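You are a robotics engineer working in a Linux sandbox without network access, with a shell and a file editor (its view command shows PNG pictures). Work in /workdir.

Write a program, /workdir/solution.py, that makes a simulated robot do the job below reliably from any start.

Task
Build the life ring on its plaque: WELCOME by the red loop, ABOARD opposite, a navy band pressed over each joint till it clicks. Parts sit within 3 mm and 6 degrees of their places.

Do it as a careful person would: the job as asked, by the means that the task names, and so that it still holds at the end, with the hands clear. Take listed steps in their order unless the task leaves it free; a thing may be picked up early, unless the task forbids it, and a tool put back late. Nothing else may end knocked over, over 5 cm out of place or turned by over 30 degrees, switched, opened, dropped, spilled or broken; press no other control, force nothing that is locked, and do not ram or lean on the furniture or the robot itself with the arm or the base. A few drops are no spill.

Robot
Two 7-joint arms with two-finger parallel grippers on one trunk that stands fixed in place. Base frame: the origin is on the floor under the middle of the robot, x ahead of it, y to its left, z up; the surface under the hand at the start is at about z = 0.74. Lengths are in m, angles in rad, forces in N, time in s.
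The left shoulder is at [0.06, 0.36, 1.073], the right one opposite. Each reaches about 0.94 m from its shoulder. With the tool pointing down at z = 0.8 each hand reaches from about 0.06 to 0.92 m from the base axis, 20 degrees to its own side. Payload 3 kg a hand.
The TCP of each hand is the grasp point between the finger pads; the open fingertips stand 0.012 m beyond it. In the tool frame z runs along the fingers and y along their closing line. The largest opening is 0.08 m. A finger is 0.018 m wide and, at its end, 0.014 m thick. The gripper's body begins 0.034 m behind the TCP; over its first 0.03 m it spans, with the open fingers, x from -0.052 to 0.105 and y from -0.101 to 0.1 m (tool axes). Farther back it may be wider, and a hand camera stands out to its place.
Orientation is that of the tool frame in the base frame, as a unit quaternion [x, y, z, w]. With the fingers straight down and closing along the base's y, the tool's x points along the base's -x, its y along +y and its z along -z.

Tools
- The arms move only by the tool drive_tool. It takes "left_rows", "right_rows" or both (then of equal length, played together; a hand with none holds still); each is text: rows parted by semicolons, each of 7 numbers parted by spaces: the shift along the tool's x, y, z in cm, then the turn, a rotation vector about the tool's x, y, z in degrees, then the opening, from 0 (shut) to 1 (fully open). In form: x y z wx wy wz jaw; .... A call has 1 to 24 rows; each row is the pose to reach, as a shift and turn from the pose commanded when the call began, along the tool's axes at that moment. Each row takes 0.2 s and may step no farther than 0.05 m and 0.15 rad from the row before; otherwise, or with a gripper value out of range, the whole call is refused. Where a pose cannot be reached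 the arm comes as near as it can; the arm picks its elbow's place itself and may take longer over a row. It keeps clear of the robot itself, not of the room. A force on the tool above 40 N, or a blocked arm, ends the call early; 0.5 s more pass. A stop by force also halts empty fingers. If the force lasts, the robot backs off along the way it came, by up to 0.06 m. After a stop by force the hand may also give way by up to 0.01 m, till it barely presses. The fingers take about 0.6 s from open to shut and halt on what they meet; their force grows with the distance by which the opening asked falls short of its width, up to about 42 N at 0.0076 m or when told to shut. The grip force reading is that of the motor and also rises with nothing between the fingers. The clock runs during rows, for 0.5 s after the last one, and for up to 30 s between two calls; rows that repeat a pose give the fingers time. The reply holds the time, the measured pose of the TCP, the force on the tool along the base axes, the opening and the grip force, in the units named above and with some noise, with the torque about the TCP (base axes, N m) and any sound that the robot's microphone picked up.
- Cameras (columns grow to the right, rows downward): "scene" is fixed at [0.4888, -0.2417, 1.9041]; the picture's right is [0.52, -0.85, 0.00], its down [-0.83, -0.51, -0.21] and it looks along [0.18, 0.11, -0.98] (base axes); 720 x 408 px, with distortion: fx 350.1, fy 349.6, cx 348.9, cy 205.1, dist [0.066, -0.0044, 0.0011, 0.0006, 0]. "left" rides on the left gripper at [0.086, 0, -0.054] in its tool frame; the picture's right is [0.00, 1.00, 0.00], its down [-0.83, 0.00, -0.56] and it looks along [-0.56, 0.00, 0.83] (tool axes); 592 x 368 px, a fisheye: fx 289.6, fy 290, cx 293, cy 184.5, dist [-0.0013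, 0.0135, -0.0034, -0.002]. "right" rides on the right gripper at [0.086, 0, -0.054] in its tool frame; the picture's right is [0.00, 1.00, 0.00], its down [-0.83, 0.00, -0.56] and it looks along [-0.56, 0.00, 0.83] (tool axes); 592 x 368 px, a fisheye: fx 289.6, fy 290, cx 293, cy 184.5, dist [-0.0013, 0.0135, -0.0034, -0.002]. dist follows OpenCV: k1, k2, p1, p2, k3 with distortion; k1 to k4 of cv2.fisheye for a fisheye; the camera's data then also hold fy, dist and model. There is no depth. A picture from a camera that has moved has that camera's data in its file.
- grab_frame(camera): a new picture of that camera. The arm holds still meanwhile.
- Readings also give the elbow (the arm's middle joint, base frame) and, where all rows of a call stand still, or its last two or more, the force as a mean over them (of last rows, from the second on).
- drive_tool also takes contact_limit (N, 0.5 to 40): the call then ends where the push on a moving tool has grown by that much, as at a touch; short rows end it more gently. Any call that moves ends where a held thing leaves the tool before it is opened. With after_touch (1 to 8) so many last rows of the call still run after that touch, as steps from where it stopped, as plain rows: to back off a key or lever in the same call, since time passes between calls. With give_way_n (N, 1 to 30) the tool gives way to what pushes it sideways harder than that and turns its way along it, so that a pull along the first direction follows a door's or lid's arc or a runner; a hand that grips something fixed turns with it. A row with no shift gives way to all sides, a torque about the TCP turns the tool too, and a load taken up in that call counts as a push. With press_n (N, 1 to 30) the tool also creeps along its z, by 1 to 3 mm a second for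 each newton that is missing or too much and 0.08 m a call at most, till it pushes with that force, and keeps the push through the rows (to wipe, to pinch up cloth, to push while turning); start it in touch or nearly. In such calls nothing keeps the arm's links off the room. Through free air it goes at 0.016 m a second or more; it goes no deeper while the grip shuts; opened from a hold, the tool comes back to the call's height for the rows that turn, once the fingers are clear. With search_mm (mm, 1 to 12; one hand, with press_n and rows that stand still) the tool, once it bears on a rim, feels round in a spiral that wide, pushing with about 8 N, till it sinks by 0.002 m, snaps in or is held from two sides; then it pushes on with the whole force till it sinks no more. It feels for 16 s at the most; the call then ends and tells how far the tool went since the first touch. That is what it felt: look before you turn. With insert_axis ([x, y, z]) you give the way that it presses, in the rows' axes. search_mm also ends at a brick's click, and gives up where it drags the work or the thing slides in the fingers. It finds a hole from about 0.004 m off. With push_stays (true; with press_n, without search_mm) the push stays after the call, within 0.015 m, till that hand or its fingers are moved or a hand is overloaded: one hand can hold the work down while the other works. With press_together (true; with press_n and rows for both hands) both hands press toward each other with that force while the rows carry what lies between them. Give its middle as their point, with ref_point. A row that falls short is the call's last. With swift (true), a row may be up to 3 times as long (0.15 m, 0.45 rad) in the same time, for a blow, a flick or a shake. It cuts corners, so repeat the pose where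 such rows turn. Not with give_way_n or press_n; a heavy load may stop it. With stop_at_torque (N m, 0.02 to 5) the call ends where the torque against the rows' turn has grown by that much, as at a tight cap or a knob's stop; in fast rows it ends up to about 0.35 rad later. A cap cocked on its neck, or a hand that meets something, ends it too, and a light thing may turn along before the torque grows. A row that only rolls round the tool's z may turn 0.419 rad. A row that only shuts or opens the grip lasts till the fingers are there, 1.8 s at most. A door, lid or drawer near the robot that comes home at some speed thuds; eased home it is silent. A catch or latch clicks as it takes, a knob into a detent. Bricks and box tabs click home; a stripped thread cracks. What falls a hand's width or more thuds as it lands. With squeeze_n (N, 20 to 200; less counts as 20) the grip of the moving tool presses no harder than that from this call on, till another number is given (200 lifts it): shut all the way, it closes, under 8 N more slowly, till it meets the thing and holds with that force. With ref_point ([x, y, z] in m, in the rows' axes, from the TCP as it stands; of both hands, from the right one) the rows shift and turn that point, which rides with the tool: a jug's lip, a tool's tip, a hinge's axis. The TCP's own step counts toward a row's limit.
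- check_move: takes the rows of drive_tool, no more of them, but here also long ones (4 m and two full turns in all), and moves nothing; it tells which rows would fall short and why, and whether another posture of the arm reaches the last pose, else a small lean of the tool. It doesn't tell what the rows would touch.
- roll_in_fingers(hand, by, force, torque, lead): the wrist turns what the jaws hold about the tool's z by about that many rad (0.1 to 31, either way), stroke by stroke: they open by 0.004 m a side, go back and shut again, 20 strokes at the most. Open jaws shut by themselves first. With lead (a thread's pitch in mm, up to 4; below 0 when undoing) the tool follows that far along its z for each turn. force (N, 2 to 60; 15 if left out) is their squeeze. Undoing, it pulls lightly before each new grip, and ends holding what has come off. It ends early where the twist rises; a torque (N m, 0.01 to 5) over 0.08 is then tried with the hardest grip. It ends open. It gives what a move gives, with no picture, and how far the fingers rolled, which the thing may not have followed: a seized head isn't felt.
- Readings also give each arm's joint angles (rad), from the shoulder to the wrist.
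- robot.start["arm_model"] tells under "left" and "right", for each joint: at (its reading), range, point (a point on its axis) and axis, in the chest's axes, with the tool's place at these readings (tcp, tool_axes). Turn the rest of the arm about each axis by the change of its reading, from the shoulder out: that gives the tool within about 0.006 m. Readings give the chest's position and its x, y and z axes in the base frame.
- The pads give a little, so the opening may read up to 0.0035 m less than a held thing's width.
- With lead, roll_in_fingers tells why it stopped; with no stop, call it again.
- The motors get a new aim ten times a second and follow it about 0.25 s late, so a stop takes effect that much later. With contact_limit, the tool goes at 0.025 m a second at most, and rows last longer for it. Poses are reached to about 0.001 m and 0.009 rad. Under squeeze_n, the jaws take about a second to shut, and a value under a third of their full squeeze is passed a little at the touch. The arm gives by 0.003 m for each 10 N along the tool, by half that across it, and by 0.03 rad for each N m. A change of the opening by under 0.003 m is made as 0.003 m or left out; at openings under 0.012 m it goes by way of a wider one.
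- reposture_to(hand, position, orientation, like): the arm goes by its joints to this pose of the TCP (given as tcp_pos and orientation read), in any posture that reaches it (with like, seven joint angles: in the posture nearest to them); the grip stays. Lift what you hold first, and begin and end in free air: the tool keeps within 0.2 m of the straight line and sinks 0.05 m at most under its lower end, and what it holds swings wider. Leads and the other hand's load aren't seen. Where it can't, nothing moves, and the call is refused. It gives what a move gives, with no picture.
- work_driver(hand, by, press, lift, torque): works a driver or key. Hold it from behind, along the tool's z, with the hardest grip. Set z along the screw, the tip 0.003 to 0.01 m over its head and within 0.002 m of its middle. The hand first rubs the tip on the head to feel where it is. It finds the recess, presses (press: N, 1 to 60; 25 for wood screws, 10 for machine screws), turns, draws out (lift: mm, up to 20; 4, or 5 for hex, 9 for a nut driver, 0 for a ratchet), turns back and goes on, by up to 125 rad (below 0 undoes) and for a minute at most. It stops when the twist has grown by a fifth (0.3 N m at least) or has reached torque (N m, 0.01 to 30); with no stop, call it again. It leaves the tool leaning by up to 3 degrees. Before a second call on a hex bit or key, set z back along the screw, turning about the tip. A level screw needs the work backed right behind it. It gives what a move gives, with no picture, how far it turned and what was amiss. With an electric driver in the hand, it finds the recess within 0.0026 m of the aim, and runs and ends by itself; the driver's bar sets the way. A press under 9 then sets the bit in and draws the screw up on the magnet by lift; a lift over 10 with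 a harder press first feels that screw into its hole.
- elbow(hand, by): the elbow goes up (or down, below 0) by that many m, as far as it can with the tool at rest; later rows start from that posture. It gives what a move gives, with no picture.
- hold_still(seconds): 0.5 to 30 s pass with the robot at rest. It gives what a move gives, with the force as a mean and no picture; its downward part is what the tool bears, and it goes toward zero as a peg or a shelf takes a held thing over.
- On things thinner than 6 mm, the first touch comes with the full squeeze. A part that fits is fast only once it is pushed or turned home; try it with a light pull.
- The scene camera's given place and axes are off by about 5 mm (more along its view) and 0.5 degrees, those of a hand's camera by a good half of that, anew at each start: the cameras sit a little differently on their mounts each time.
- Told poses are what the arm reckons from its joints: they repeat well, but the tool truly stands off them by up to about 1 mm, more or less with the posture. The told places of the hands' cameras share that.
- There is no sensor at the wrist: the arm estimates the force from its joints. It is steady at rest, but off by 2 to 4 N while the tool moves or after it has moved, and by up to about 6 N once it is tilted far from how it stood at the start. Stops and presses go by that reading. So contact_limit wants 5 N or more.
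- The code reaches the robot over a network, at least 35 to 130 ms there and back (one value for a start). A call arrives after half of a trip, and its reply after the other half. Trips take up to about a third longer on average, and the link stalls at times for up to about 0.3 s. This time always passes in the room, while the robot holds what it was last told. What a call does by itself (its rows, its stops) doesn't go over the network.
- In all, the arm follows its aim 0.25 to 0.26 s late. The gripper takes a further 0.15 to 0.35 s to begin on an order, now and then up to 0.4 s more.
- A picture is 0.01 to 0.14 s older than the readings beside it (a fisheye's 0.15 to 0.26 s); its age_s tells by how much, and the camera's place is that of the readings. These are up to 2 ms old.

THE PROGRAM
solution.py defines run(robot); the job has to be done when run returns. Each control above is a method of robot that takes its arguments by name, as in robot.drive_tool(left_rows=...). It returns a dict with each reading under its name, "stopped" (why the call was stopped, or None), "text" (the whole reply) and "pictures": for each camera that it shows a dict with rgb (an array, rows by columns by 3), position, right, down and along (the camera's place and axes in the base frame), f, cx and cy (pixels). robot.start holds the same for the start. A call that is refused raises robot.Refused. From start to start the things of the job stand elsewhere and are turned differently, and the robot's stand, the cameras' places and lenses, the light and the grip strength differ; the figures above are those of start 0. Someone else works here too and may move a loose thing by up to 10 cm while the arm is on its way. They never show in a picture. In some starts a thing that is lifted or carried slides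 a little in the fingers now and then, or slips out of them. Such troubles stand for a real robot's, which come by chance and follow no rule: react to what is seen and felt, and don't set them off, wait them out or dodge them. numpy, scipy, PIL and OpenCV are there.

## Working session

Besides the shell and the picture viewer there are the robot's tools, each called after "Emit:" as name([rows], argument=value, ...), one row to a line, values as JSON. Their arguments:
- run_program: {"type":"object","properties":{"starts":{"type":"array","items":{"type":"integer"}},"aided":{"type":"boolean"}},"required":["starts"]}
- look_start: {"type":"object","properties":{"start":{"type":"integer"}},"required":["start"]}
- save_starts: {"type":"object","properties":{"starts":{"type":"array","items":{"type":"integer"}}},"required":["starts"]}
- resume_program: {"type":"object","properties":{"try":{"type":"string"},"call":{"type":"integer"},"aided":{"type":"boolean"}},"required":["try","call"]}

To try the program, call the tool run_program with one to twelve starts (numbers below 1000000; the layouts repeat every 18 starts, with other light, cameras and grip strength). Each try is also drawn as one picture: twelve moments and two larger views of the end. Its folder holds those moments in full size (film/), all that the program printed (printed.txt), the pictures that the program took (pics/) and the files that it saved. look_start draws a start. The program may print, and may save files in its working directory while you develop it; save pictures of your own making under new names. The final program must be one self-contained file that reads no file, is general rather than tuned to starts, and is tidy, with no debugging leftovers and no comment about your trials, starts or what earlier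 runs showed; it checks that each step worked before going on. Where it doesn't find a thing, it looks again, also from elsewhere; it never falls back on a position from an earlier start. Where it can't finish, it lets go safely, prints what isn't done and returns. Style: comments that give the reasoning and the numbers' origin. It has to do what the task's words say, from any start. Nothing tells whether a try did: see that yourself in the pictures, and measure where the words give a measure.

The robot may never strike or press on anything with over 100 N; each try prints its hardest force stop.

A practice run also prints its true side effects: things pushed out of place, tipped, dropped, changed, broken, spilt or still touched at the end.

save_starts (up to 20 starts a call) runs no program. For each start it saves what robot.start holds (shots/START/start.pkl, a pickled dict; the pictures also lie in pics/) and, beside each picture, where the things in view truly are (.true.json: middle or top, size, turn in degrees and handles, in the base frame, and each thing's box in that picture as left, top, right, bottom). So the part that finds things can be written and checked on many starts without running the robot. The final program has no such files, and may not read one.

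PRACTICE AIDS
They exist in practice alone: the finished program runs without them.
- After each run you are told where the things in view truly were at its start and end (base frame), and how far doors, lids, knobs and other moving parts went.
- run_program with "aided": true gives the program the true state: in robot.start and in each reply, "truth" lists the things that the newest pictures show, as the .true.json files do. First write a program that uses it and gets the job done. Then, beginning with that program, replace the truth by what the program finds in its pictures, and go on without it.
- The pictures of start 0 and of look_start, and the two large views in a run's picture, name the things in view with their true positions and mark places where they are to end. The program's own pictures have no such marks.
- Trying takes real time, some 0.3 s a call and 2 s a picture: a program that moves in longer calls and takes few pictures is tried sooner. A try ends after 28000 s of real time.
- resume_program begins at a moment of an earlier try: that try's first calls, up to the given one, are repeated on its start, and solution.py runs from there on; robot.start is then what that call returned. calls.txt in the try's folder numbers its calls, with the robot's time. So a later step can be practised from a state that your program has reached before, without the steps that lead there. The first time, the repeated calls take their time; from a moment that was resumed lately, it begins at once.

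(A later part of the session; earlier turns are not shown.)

```bash
cd /workdir && ls -la . dev && cat dev/p1_geom.py dev/p2_shapes.py
```

```text
.:
total 64
drwxr-xr-x  8 agent agent  4096 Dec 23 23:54 .
drwxr-xr-x 22 root  root   4096 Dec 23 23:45 ..
drwxr-xr-x  2 agent agent  4096 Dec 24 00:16 dev
drwxr-xr-x  2 agent agent  4096 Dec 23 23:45 pics
drwxr-xr-x  6 agent agent  4096 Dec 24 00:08 runs
drwxr-xr-x 20 agent agent  4096 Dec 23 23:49 shots
-rw-r--r--  1 agent agent 27205 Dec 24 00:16 solution.py
drwxr-xr-x  3 agent agent  4096 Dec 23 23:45 start0
drwxr-xr-x  2 agent agent  4096 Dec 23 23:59 tmp

dev:
total 92
drwxr-xr-x 2 agent agent 4096 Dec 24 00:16 .
drwxr-xr-x 8 agent agent 4096 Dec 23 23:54 ..
-rw-r--r-- 1 agent agent 5156 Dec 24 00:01 arm0.py
-rw-r--r-- 1 agent agent 5253 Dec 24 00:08 arm1.py
-rw-r--r-- 1 agent agent 1767 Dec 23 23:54 base0.py
-rw-r--r-- 1 agent agent 1512 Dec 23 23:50 ex1.py
-rw-r--r-- 1 agent agent 3216 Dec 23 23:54 ex2.py
-rw-r--r-- 1 agent agent  514 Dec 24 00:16 ex3.py
-rw-r--r-- 1 agent agent 9652 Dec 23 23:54 meas.py
-rw-r--r-- 1 agent agent 1130 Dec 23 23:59 meas2.py
-rw-r--r-- 1 agent agent 1717 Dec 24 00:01 p1_geom.py
-rw-r--r-- 1 agent agent 7254 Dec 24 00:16 p2_shapes.py
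-rw-r--r-- 1 agent agent 8731 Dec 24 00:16 p3_vision.py
-rw-r--r-- 1 agent agent 7781 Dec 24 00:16 p5_arm.py
-rw-r--r-- 1 agent agent 1208 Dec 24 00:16 rec.py
import itertools

import cv2
import numpy as np
from scipy.ndimage import gaussian_filter1d
from scipy.spatial import cKDTree
from scipy.spatial.transform import Rotation

MM = 0.001
DEG = np.pi / 180
inv = np.linalg.inv
norm = np.linalg.norm


# --------------------------------------------------------------------------------------
# Poses (4 x 4 matrices)
# --------------------------------------------------------------------------------------

def unit(v):
    return v / np.maximum(norm(v, axis=-1, keepdims=True), 1e-12)


def wrap(angle):
    return (angle + np.pi) % (2 * np.pi) - np.pi


def frame(position=(0, 0, 0), rotvec=(0, 0, 0)):
    pose = np.eye(4)
    pose[:3, :3] = cv2.Rodrigues(np.array(rotvec, float))[0]
    pose[:3, 3] = position
    return pose


def shift(x=0.0, y=0.0, z=0.0):
    return frame((x, y, z))


def turn(x=0.0, y=0.0, z=0.0):
    return frame(rotvec=(x, y, z))


def rotvec_of(pose):
    return Rotation.from_matrix(pose[:3, :3]).as_rotvec()


def apply(pose, points):
    return points @ pose[:3, :3].T + pose[:3, 3]


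def gap(a, b):
    """Distance and angle between two poses."""
    return norm(a[:3, 3] - b[:3, 3]), norm(rotvec_of(inv(a) @ b))


def swing(a, b):
    """The shortest turn that takes direction a to direction b, as a rotation vector."""
    axis = np.cross(a, b)
    return unit(axis) * np.arctan2(norm(axis), np.dot(a, b))


def yaw_of(pose):
    return np.arctan2(-pose[0, 1], pose[1, 1])


UP = np.array([0.0, 0.0, 1.0])
FINGERS_DOWN = turn(y=np.pi)


def tool_at(position, yaw=0.0, lean=(0, 0, 0)):
    """Fingers down, the camera looking toward yaw, then leaned by a rotation vector."""
    return frame(position, lean) @ turn(z=yaw) @ FINGERS_DOWN


# --------------------------------------------------------------------------------------
# Shapes. Their sizes are the kit's own, measured in calibrated close-up pictures.
# A part's frame: origin under its middle, x out from the ring's centre, y along the
# ring, z up. The plaque's frame: origin in the middle of its face, x toward the loop.
# --------------------------------------------------------------------------------------

RING_RADIUS = 88 * MM               # the ring's centre line, on which the pegs stand
PEG_HEIGHT = 12 * MM
PEG_RADIUS = 4 * MM
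PEG_SPREAD = (27, 21, 14, 21)       # degrees off each quarter's middle, from the loop on
PLAQUE_RADIUS = 128 * MM
PLAQUE_THICKNESS = 14 * MM
BOARD_THICKNESS = 9 * MM
LEAFLET_WIDTH, LEAFLET_HEIGHT, LEAFLET_LEAN = 0.42, 0.265, 25 * DEG


class Shape:
    """edges: middle, run and both face normals of each mesh edge, to find the outline;
    hulls: convex pieces, to draw what it hides; cloud: surface points, to keep clear of;
    contrast: weights of red, green and blue that rise across its outline, if any do."""

    def __init__(self, edges, hulls, cloud, contrast=None, width=None):
        self.edges, self.hulls, self.cloud = edges, np.array(hulls), cloud
        self.contrast, self.width = contrast, width


def arc(centre, radii, first, last, count):
    angles = np.linspace(first, last, count) * DEG
    return centre + np.c_[np.cos(angles), np.sin(angles)] * radii


def arch(half_width, shoulder, height, count):
    """Two upright sides joined by half an ellipse."""
    side = np.linspace((half_width, 0), (half_width, shoulder), 4)[:-1]
    dome = arc((0, shoulder), (half_width, height - shoulder), 0, 180, count)
    return np.r_[side, dome, side[::-1] * (-1, 1)]


def revolve(profile, degrees):
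    section = np.insert(profile, 1, 0, axis=1)
    return np.array([apply(turn(z=angle * DEG), section) for angle in degrees])


def corners(box):
    return np.array(list(itertools.product(*box)), float)


def solid_edges(sections):
    """Edges of the solid through these closed sections: lengthwise ones, crosswise ones."""
    following = np.roll(sections, -1, axis=1)
    middles = sections.mean(axis=1, keepdims=True)
    faces = np.cross(following[1:] - sections[:-1], sections[1:] - following[:-1])
    faces = unit(faces) * np.sign(np.sum(faces * (sections - middles)[:-1]))
    caps = []
    for end, inner in ((0, 1), (-1, -2)):
        normal = unit(np.cross(sections[end], following[end]).sum(axis=0))
        normal *= np.sign(normal @ (middles[end, 0] - middles[inner, 0]))
        caps.append(np.broadcast_to(normal, sections[:1].shape))
    capped = np.concatenate([caps[0], faces, caps[1]])
    lengthwise = ((sections[1:] + sections[:-1]) / 2, sections[1:] - sections[:-1],
                  faces, np.roll(faces, 1, axis=1))
    crosswise = ((sections + following) / 2, following - sections, capped[:-1], capped[1:])
    return np.stack(lengthwise, axis=2), np.stack(crosswise, axis=2)


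def painted_edges(line):
    """Edges of a flat print that lies to the left of this line."""
    points = np.insert(line, 2, 0, axis=1)
    runs = np.diff(points, axis=0)
    outward = 1e-3 * unit(np.cross(runs, UP))
    return np.stack([points[:-1] + runs / 2, runs, outward + UP, outward - UP], axis=1)


def joined(edge_lists):
    return np.concatenate([edges.reshape(-1, 4, 3) for edges in edge_lists])


def quarter_shape():
    profile = np.r_[arch(22, 11, 28, 17), np.linspace((-22, 0), (22, 0), 12)[1:-1]] * MM
    sections = revolve(profile + (RING_RADIUS, 0), np.linspace(-44.27, 44.27, 37))
    sections -= (RING_RADIUS, 0, 0)
    hulls = [sections[[i, i + 3], :23].reshape(-1, 3) for i in range(0, 36, 3)]
    cloud = sections[::2, :23:2].reshape(-1, 3)
    return Shape(joined(solid_edges(sections)), hulls, cloud, width=44 * MM)


def band_shape():
    profile = np.r_[arch(26.1, 12, 31.6, 19), arch(23.5, 11.3, 28.9, 19)[::-1]] * MM
    sections = np.array([np.insert(profile, 1, y * MM, axis=1)
                         for y in np.linspace(-12.8, 12.8, 7)])
    hulls = [sections[::6][:, [i, i + 2, -1 - i, -3 - i]].reshape(-1, 3) for i in range(0, 24, 2)]
    cloud = sections[::2, :25:2].reshape(-1, 3)
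    return Shape(joined(solid_edges(sections)), hulls, cloud, (0.5, 0.5, 0), 52 * MM)


def plaque_shape():
    line = np.linspace
    fluke = (-18.25, 37.3), (-1.76, 30.55), (-12.4, 22.3)
    half_anchor = [
        arc((31.7, 0), 8.54, 0, 150, 13), arc((31.7, 0), 4.92, 180, 0, 10),          # eye
        line((10, 3.3), (-29, 3.3), 20),                                             # shank
        line((10.94, 16.5), (10.94, 5), 7), line((16.45, 5), (16.45, 16.5), 7),      # stock
        arc((-7.9, 0), 31.68, 120, 180, 18), arc((-7.9, 0), 25.32, 169, 123, 12),    # arm
        line(fluke[1], fluke[0], 12)[1:-1], line(fluke[2], fluke[1], 12)[1:-1]]
    edges = [painted_edges(stroke * MM) for stroke in half_anchor]
    edges += [painted_edges(stroke[::-1] * (MM, -MM)) for stroke in half_anchor]
    peg = np.array([np.insert(arc((0, 0), radius, 0, 330, 12), 2, z, axis=1)
                    for radius, z in ((4.08, 0), (4.08, 3.7), (4.08, 7.4), (4.08, 11), (3.2, 11.8))])
    pegs = [peg * MM + apply(turn(z=(90 * k + side * spread) * DEG), np.array([RING_RADIUS, 0, 0]))
            for k, spread in enumerate(PEG_SPREAD) for side in (-1, 1)]
    for sections in pegs:
        edges += solid_edges(sections)
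    # Only the rope's inner side stands against the blue face; the loop's block hides some.
    rope = revolve(arc((122.3, 2.8), 3.3, 0, 330, 12) * MM, np.linspace(14, 346, 70))
    edges.append(solid_edges(rope)[0][:, 3:8])
    loop = np.mgrid[122:166:7, -16:17:8, 6:7].reshape(3, -1).T * MM
    face = np.mgrid[-128:129:8, -128:129:8, 0:1].reshape(3, -1).T * MM
    cloud = np.concatenate([face[norm(face, axis=1) <= PLAQUE_RADIUS], loop, rope[:, 2],
                            *(sections[::2, ::3].reshape(-1, 3) for sections in pegs)])
    block = corners(((116, 142), (-17, 17), (-14, 9))) * MM
    return Shape(joined(edges), [block], cloud, (-0.2, 0.3, 0.8))


QUARTER, BAND, PLAQUE = quarter_shape(), band_shape(), plaque_shape()


def hand_boxes(opening):
    """The hand as boxes in the tool frame, after the robot's data and side views of it:
    both fingertips, both finger shanks, body, wrist, rear housing and camera."""
    half = opening / 2 / MM
    fingers = [((-width, width), sorted(side * (half + np.array(span))), height)
               for width, span, height in ((9, (0, 14), (-12, 12)), (11, (2, 27), (-40, -12)))
               for side in (-1, 1)]
    return MM * np.array(fingers + [((-22, 22), (-102, 102), (-75, -35)),
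                                    ((-30, 30), (-100, 100), (-165, -75)),
                                    ((-53, -22), (-17, 17), (-88, -43)),
                                    ((22, 108), (-15, 15), (-100, -47))])


class Thing:
    def __init__(self, name, shape, pose):
        self.name, self.shape, self.pose = name, shape, pose

    @property
    def place(self):
        return self.pose[:3, 3]

    @property
    def cloud(self):
        return apply(self.pose, self.shape.cloud)

    def at(self, pose):
        return Thing(self.name, self.shape, pose)
```

```bash
cd /workdir && cat dev/p3_vision.py dev/p5_arm.py
```

```text
# --------------------------------------------------------------------------------------
# Measuring: a shape's outline is fitted to the edges in the hand cameras' pictures
# --------------------------------------------------------------------------------------

class View:
    """One picture of a hand camera, with the hand's state when it was taken."""

    def __init__(self, arm, picture):
        self.arm, self.tool, self.opening = arm, arm.pose, arm.width
        axes = np.array([picture["right"], picture["down"], picture["along"]]).T
        self.told = frame(picture["position"], Rotation.from_matrix(axes).as_rotvec())
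        self.focal = np.array([picture["f"], picture.get("fy", picture["f"])])
        self.centre = np.array([picture["cx"], picture["cy"]])
        self.lens = np.r_[np.asarray(picture["dist"])[3::-1], 1]
        # Table, walls and hand are all nearly grey: they give the colour cast and exposure.
        image = np.asarray(picture["rgb"], np.float32)
        samples = image[::4, ::4].reshape(-1, 3)
        greyness = samples.min(axis=1) / (samples.max(axis=1) + 10)
        greys = samples[greyness >= min(0.62, np.percentile(greyness, 90))] + 1
        self.image = image * (greys.mean() / greys.mean(axis=0))
        self.level = float(np.median(greys))

    @property
    def pose(self):
        return self.told @ self.arm.mount

    def pixels(self, points):
        """Fisheye projection of points in the camera's frame."""
        radius = np.maximum(norm(points[..., :2], axis=-1), 1e-9)
        angle = np.minimum(np.arctan2(radius, points[..., 2]), 1.5)
        scale = angle * np.polyval(self.lens, angle ** 2) / radius
        return (points[..., :2] * scale[..., None] * self.focal + self.centre).astype(np.float32)

    def project(self, points):
        return self.pixels(apply(inv(self.pose), points))

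    def silhouette(self, hulls, pose):
        mask = np.zeros(self.image.shape[:2], np.uint8)
        for hull in np.round(self.project(apply(pose, hulls)) * 16).astype(np.int32):
            cv2.fillConvexPoly(mask, cv2.convexHull(hull), 1, shift=4)
        return mask

    def hidden(self, things=()):
        """Pixels that show the lens's rim, the hand itself or one of these things."""
        boxes = hand_boxes(self.opening)
        # The body is drawn in slices, because the fisheye bends its long edges.
        cuts = np.linspace(*boxes[4, 1], 9)
        pieces = [*boxes[:4]] + [((-0.03, 0.03), span, (-0.09, boxes[4, 2, 1]))
                                 for span in zip(cuts, cuts[1:])]
        mask = self.silhouette(np.array([corners(box) for box in pieces]), self.tool)
        if not self.arm.calibrated:
            mask = grown(mask, 14)      # a mount that is 5 mm off, seen from 0.1 m
        for thing in things:
            mask |= self.silhouette(thing.shape.hulls, thing.pose)
        rows, columns = np.indices(mask.shape)
        mask[np.hypot(columns - self.centre[0], rows - self.centre[1]) > 1.09 * self.focal[0]] = 1
        mask[[0, -1]] = mask[:, [0, -1]] = 1
        return grown(mask, 3)


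def grown(mask, radius):
    return cv2.dilate(mask, cv2.getStructuringElement(cv2.MORPH_ELLIPSE, (2 * radius + 1,) * 2))


def sample(image, pixels, method=cv2.INTER_LINEAR):
    values = cv2.remap(image, pixels.reshape(len(pixels), -1, 2), None, method,
                       borderMode=cv2.BORDER_REPLICATE)
    return values.reshape(pixels.shape[:-1] + image.shape[2:])


def match_outline(view, thing, hidden, reach):
    """Looks for an edge within reach (pixels) of each visible piece of the outline.

    Returns the pieces' middles in the thing's frame, the normals of the planes through
    the camera and the edges found, the pieces' weights and which of them found an edge."""
    shape, pixel = thing.shape, 1 / view.focal[0]
    to_camera = inv(view.pose) @ thing.pose
    middles = apply(to_camera, shape.edges[:, 0])
    runs, first, second = np.moveaxis(shape.edges[:, 1:] @ to_camera[:3, :3].T, 1, 0)
    on_outline = np.sum(first * middles, axis=1) * np.sum(second * middles, axis=1) < 0
    rays = unit(middles)
    normals = np.cross(runs, rays)
    # Pieces shorter than 4 pixels share their evidence with their neighbours.
    weights = np.minimum(norm(normals, axis=1) / norm(middles, axis=1) / pixel / 4, 1)
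    normals = unit(normals) * np.sign(np.sum(normals * (first + second), axis=1))[:, None]
    covered = hidden | view.silhouette(shape.hulls, thing.pose)
    outside = view.pixels(rays + 2.5 * pixel * normals)
    keep = on_outline & (sample(covered, outside, cv2.INTER_NEAREST) == 0)
    rays, normals, weights = rays[keep], normals[keep], weights[keep]
    if not len(rays):
        return rays, normals, weights, weights > 0

    steps = np.arange(-reach - 2, reach + 2.1, 0.5)
    across = rays[:, None] + normals[:, None] * steps[:, None] * pixel
    along = np.cross(rays, normals)[:, None] * pixel
    profiles = np.mean([sample(view.image, view.pixels(across + k * along), cv2.INTER_CUBIC)
                        for k in (-1, 0, 1)], axis=0)
    slopes = 2 * gaussian_filter1d(profiles, 1.4, axis=1, order=1)
    if shape.contrast:
        strength = slopes @ shape.contrast
    else:
        # A white part is mostly, but not always, the lighter side of its outline.
        strength = norm(slopes, axis=2) * np.where(slopes.min(axis=2) < 0, 0.6, 0.35)
    before, here, after = strength[:, :-2], strength[:, 1:-1], strength[:, 2:]
    merit = np.sqrt(np.clip(here, 0, 25)) * (here > before) * (here >= after)
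    best = np.argmax(merit * np.exp(-0.5 * (steps[1:-1] / reach) ** 2), axis=1)
    before, here, after = (part[np.arange(len(best)), best] for part in (before, here, after))
    offsets = steps[best + 1] + 0.25 * (before - after) / np.minimum(before - 2 * here + after, -1e-6)
    found = (here > 3.5) & (abs(offsets) <= reach)      # grain stays under 3.5 levels a pixel
    planes = normals - rays * (offsets * found)[:, None] * pixel
    return shape.edges[keep, 0], planes, weights, found


def misses(view, pose, middles, planes):
    """How far each piece lies from its edge (pixels), and the slopes of that by a small
    shift and turn of the thing (first six) and of the camera's mount (last six)."""
    to_camera = inv(view.pose) @ pose
    points, local = apply(to_camera, middles), planes @ to_camera[:3, :3]
    scale = view.focal[0] / norm(points, axis=1)
    slopes = np.c_[local, np.cross(middles, local), -planes, -np.cross(points, planes)]
    return np.sum(points * planes, axis=1) * scale, slopes * scale[:, None]


def offset_of(pose):
    return np.r_[pose[:3, 3], rotvec_of(pose)]


# How far a guess is trusted: three shifts (m) and three turns (rad).
LOOSE = (0.01, 0.01, 0.006, 0.15, 0.15, 0.2)
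FLAT = (0.01, 0.01, 0.003, 0.002, 0.002, 0.1)
MOUNT = (0.003,) * 3 + (0.006,) * 3      # the cameras' stated error on their mounts
PIXEL_DOUBT = 1.0       # well over the grain, since errors along an outline go together


def fit(thing, views, others=(), doubt=LOOSE, reaches=(12, 8, 5, 3, 2), calibrate=False):
    """Returns the thing where its outline fits best, and the share of that outline which
    lies on an edge. With calibrate, the camera's mount is corrected along with it."""
    masks = [view.hidden(others) for view in views]
    arm, pose = views[0].arm, thing.pose
    size = 12 if calibrate else 6
    stiffness = (PIXEL_DOUBT / np.r_[doubt, MOUNT][:size]) ** 2
    for reach in reaches:
        matches = [match_outline(view, thing.at(pose), mask, reach)
                   for view, mask in zip(views, masks)]
        for scale in np.geomspace(reach / 2, max(reach / 5, 0.5), 4):
            prior = np.r_[offset_of(inv(thing.pose) @ pose), offset_of(arm.mount)][:size]
            matrix, vector = np.diag(stiffness), stiffness * prior
            for view, (middles, planes, weights, found) in zip(views, matches):
                miss, slopes = misses(view, pose, middles, planes)
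                weighted = slopes[:, :size].T * (weights * found / (1 + (miss / scale) ** 2))
                matrix, vector = matrix + weighted @ slopes[:, :size], vector + weighted @ miss
            step = -np.linalg.solve(matrix, vector)
            pose = pose @ frame(step[:3], step[3:6])
            if calibrate:
                arm.mount = arm.mount @ frame(step[6:9], step[9:])
    agreeing = visible = 0
    for view, (middles, planes, weights, found) in zip(views, matches):
        agreeing += np.sum(weights * found * (abs(misses(view, pose, middles, planes)[0]) < 1.2))
        visible += np.sum(weights)
    # A scrap of outline proves nothing: under 60 pixels of it count as unmatched.
    return thing.at(pose), agreeing / max(visible, 15)


# --------------------------------------------------------------------------------------
# Arms
# --------------------------------------------------------------------------------------

FULL_OPENING = 0.08


class Setback(Exception):
    """A step did not work; the job looks again and goes on from what it finds."""


class Kinematics:
    """The arm's model from robot.start, worked for many postures at once."""

    def __init__(self, model, chest):
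        self.rest = np.array(model["at"])
        self.points = apply(chest, np.array(model["point"]))
        self.axes = unit(np.array(model["axis"]) @ chest[:3, :3].T)
        axes = Rotation.from_matrix(np.array(model["tool_axes"]).T)
        self.tool = chest @ frame(model["tcp"], axes.as_rotvec())
        self.shoulder = self.points[0]
        self.outward = np.sign(self.shoulder[1])
        # Near a joint's end the arm swings its elbow far out, so plans stay 0.2 rad inside.
        # By its links' offsets the elbow is straight at 0.47 rad; it stays bent too.
        self.limits = np.array(model["range"]) + (0.2, -0.2)
        self.limits[3, 0] = 0.47 + 0.25
        # Balls of 6 cm radius cover the links: (joint that moves it last, its middle).
        points, axes = self.points, self.axes
        forearm = axes[4] * np.sign(axes[4] @ (points[4] - points[3]))
        inner_side = axes[5] * np.sign(axes[5, 1]) * -self.outward
        self.balls = [(2, points[3] - 0.06 * axes[3]), (2, points[3] + 0.06 * axes[3]),
                      (3, points[4] - 0.28 * forearm), (4, points[4] - 0.2 * forearm),
                      (4, points[4]), (4, points[4] + 0.075 * inner_side),
                      *((6, apply(self.tool, np.array([0, 0, z]))) for z in (-0.16, -0.225))]

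    def links(self, joints):
        """How each link is displaced from the model's posture: (7, postures, 4, 4)."""
        moved, links = np.eye(4), []
        for point, axis, change in zip(self.points, self.axes, (joints - self.rest).T):
            own = np.tile(np.eye(4), (len(joints), 1, 1))
            own[:, :3, :3] = Rotation.from_rotvec(change[:, None] * axis).as_matrix()
            own[:, :3, 3] = point - own[:, :3, :3] @ point
            moved = moved @ own
            links.append(moved)
        return np.array(links)

    def bodies(self, joints):
        """The tool's pose and the balls' middles for each posture."""
        links = self.links(np.atleast_2d(joints))
        balls = [links[joint, :, :3] @ np.append(point, 1) for joint, point in self.balls]
        return links[6] @ self.tool, np.stack(balls, axis=1)

    def solve(self, tools, swivel):
        """Elbow-up postures for these tool poses, with joint 3 held at swivel (below 0 the
        elbow leans inward), and which of them are in reach."""
        tools = np.array(tools)
        wrists = tools[:, :3, 3] - 0.2 * tools[:, :3, 2] - self.shoulder
        heading = np.arctan2(wrists[:, 1], wrists[:, 0])
        yaw = np.arctan2(-tools[:, 0, 1], tools[:, 1, 1])
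        joints = np.tile([0, 0.6, swivel, 1.8, 0, 0.8, 0], (len(tools), 1))
        joints[:, 0] = -self.outward * heading - swivel
        joints[:, 6] = self.outward * (yaw - heading)
        free = [0, 1, 3, 4, 5, 6]
        for _ in range(16):
            links = self.links(joints)
            now = links[6] @ self.tool
            twist = Rotation.from_matrix(tools[:, :3, :3] @ now[:, :3, :3].transpose(0, 2, 1))
            error = np.c_[tools[:, :3, 3] - now[:, :3, 3], 0.3 * twist.as_rotvec()]
            if abs(error).max() < 1e-5:
                break
            axes = np.einsum("jnab,jb->nja", links[free][..., :3, :3], self.axes[free])
            points = np.einsum("jnab,jb->nja", links[free][..., :3, :],
                               np.insert(self.points[free], 3, 1, axis=1))
            slopes = np.concatenate([np.cross(axes, now[:, None, :3, 3] - points), 0.3 * axes], 2)
            step = np.linalg.solve(slopes @ slopes.transpose(0, 2, 1) + 1e-5 * np.eye(6),
                                   slopes @ error[..., None])[..., 0]
            joints[:, free] += step / np.maximum(abs(step).max(axis=1, keepdims=True) / 0.4, 1)
        middle = self.limits[6].mean()
        joints[:, 6] = middle + wrap(joints[:, 6] - middle)
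        inside = np.all((joints > self.limits[:, 0]) & (joints < self.limits[:, 1]), axis=1)
        return joints, inside & (norm(error, axis=1) < 3e-4)


class Arm:
    def __init__(self, robot, side, readings):
        self.robot, self.side, self.readings = robot, side, readings
        axes = Rotation.from_matrix(np.array(readings["chest axes"]).T)
        chest = frame(readings["chest position"], axes.as_rotvec())
        self.model = Kinematics(readings["arm_model"][side], chest)
        self.mount, self.calibrated = np.eye(4), False
        self.jaw = self.width       # the opening that rows ask for
        self.load = None            # the part held, with its pose in the tool frame
        self.sounds = []

    @property
    def pose(self):
        axes = Rotation.from_quat(self.readings[self.side + "_orientation"])
        return frame(self.readings[self.side + "_tcp_pos"], axes.as_rotvec())

    @property
    def joints(self):
        return np.array(self.readings[self.side + "_joint angles"])

    @property
    def width(self):
        return self.readings[self.side + "_width"]

    @property
    def force(self):
        return np.array(self.readings[self.side + "_contact_force"])

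    def call(self, control, **arguments):
        """Runs a control and tells whether it ran to its end."""
        try:
            reply = getattr(self.robot, control)(**arguments)
        except self.robot.Refused as refusal:
            raise Setback(f"{control} was refused: {refusal}") from None
        self.readings.update(reply)
        if self.side + "_mean force" in reply:
            self.readings[self.side + "_contact_force"] = reply[self.side + "_mean force"]
        if reply.get("heard"):
            self.sounds.append(str(reply["heard"]))
        return not reply["stopped"]

    def drive(self, poses, **options):
        """Rows count from the pose last commanded, but are worked out from the measured one:
        so each call also takes out what the last one missed, and a push is kept up."""
        start = inv(self.pose)
        rows = [np.r_[offset_of(start @ pose) * np.repeat([100, 1 / DEG], 3),
                      min(self.jaw / FULL_OPENING, 1)] for pose in poses]
        text = "; ".join(" ".join(f"{number:.4f}" for number in row) for row in rows)
        return self.call("drive_tool", **{self.side + "_rows": text}, **options)

    def slide(self, goal, speed=0.08, **options):
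        """A short straight move. Two rows at rest end it, since pictures are 0.26 s old."""
        start = self.pose
        change = offset_of(inv(start) @ goal)
        count = int(max(norm(change[:3]) / (0.2 * speed), norm(change[3:]) / 0.08)) + 1
        shares = [*np.linspace(0, 1, min(count, 22) + 1)[1:], 1, 1]
        return self.drive([start @ frame(s * change[:3], s * change[3:]) for s in shares], **options)

    def rise(self, height, **options):
        return self.slide(shift(z=height) @ self.pose, **options)

    def set_jaw(self, opening):
        self.jaw = opening
        self.drive([self.pose] * 3)

    def swing_to(self, tool, joints):
        quaternion = Rotation.from_matrix(tool[:3, :3]).as_quat()
        return self.call("reposture_to", hand=self.side, position=tool[:3, 3].tolist(),
                         orientation=quaternion.tolist(), like=joints.tolist())

    def wait(self, seconds=0.5):
        self.call("hold_still", seconds=seconds)

    def look(self):
        return View(self, self.robot.grab_frame(camera=self.side)["pictures"][self.side])
```

```bash
cd /workdir && cat dev/ex3.py dev/rec.py tmp/grid.py
```

```text
def run(robot):
    rd=dict(robot.start); arms=[Arm(robot,s,rd) for s in ('left','right')]
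    def go(a,T):
        q,ok=a.model.solve([T],-0.2); assert ok[0]
        a.swing_to(T,q[0]); a.look()
    for a in arms:
        s=a.model.outward
        go(a,tool_at([0.42,0.30*s,1.03]))
    for a in arms:
        s=a.model.outward
        go(a,tool_at([0.60,0.33*s,1.0]))
        go(a,tool_at([0.70,0.24*s,1.0],0.9*s))
        go(a,tool_at([0.60,0.10*s,1.0],-0.3*s))
        if s>0: go(a,tool_at([0.42,0.30*s,1.03]))


# ---- dev recorder ----
import pickle as _pickle
class _Rec:
    def __init__(s, robot):
        s._r=robot; s.start=robot.start; s.Refused=robot.Refused; s._f=open('log.pkl','wb'); s._put('start',{},robot.start); s.truth=robot.start.get('truth'); s.clock=0; s.n=0
    def _put(s,name,kw,rep):
        if isinstance(rep,dict):
            rep=dict(rep); rep['pictures']={c:{**p,'rgb':cv2.imencode('.png',p['rgb'])[1]} for c,p in rep.get('pictures',{}).items()}
        _pickle.dump((name,kw,rep),s._f); s._f.flush()
    def __getattr__(s,name):
        def f(**kw):
            s.n+=1
            try: rep=getattr(s._r,name)(**kw)
            except s.Refused as e: s._put(name,kw,str(e)); print('  [refused]',name,e); raise
            s._put(name,kw,rep); s.clock=rep.get('clock',s.clock)
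            if rep.get('pictures'): s.truth=rep.get('truth')
            ex={k:str(v)[:90] for k,v in rep.items() if k not in s.start and not any(w in k for w in ('allow','mean','so far','stopped','taken'))}
            if ex or rep['stopped']: print('  [%d %.0fs %s]'%(s.n,s.clock,name),(rep['stopped'] or '')[:100],ex or '')
            return rep
        return f
_run=run
def run(robot):
    _run(_Rec(robot))
import sys,cv2,numpy as np,pickle,os
out=sys.argv[1]; cols=int(sys.argv[2]); sc=float(sys.argv[3]); ims=[]
for f in sys.argv[4:]:
    if f.endswith('.pkl'):
        im=list(pickle.load(open(f,'rb'))['pictures'].values())[0]['rgb'][::-1,::-1,::-1].copy()
    else: im=cv2.imread(f)
    im=cv2.resize(im,(int(592*sc),int(368*sc)),interpolation=cv2.INTER_CUBIC if sc>1 else cv2.INTER_AREA)
    cv2.putText(im,os.path.basename(f)[:14],(5,15),0,0.5,(0,0,255),1); ims.append(im)
while len(ims)%cols: ims.append(ims[0]*0)
cv2.imwrite(out,np.vstack([np.hstack(ims[i:i+cols]) for i in range(0,len(ims),cols)]))
```

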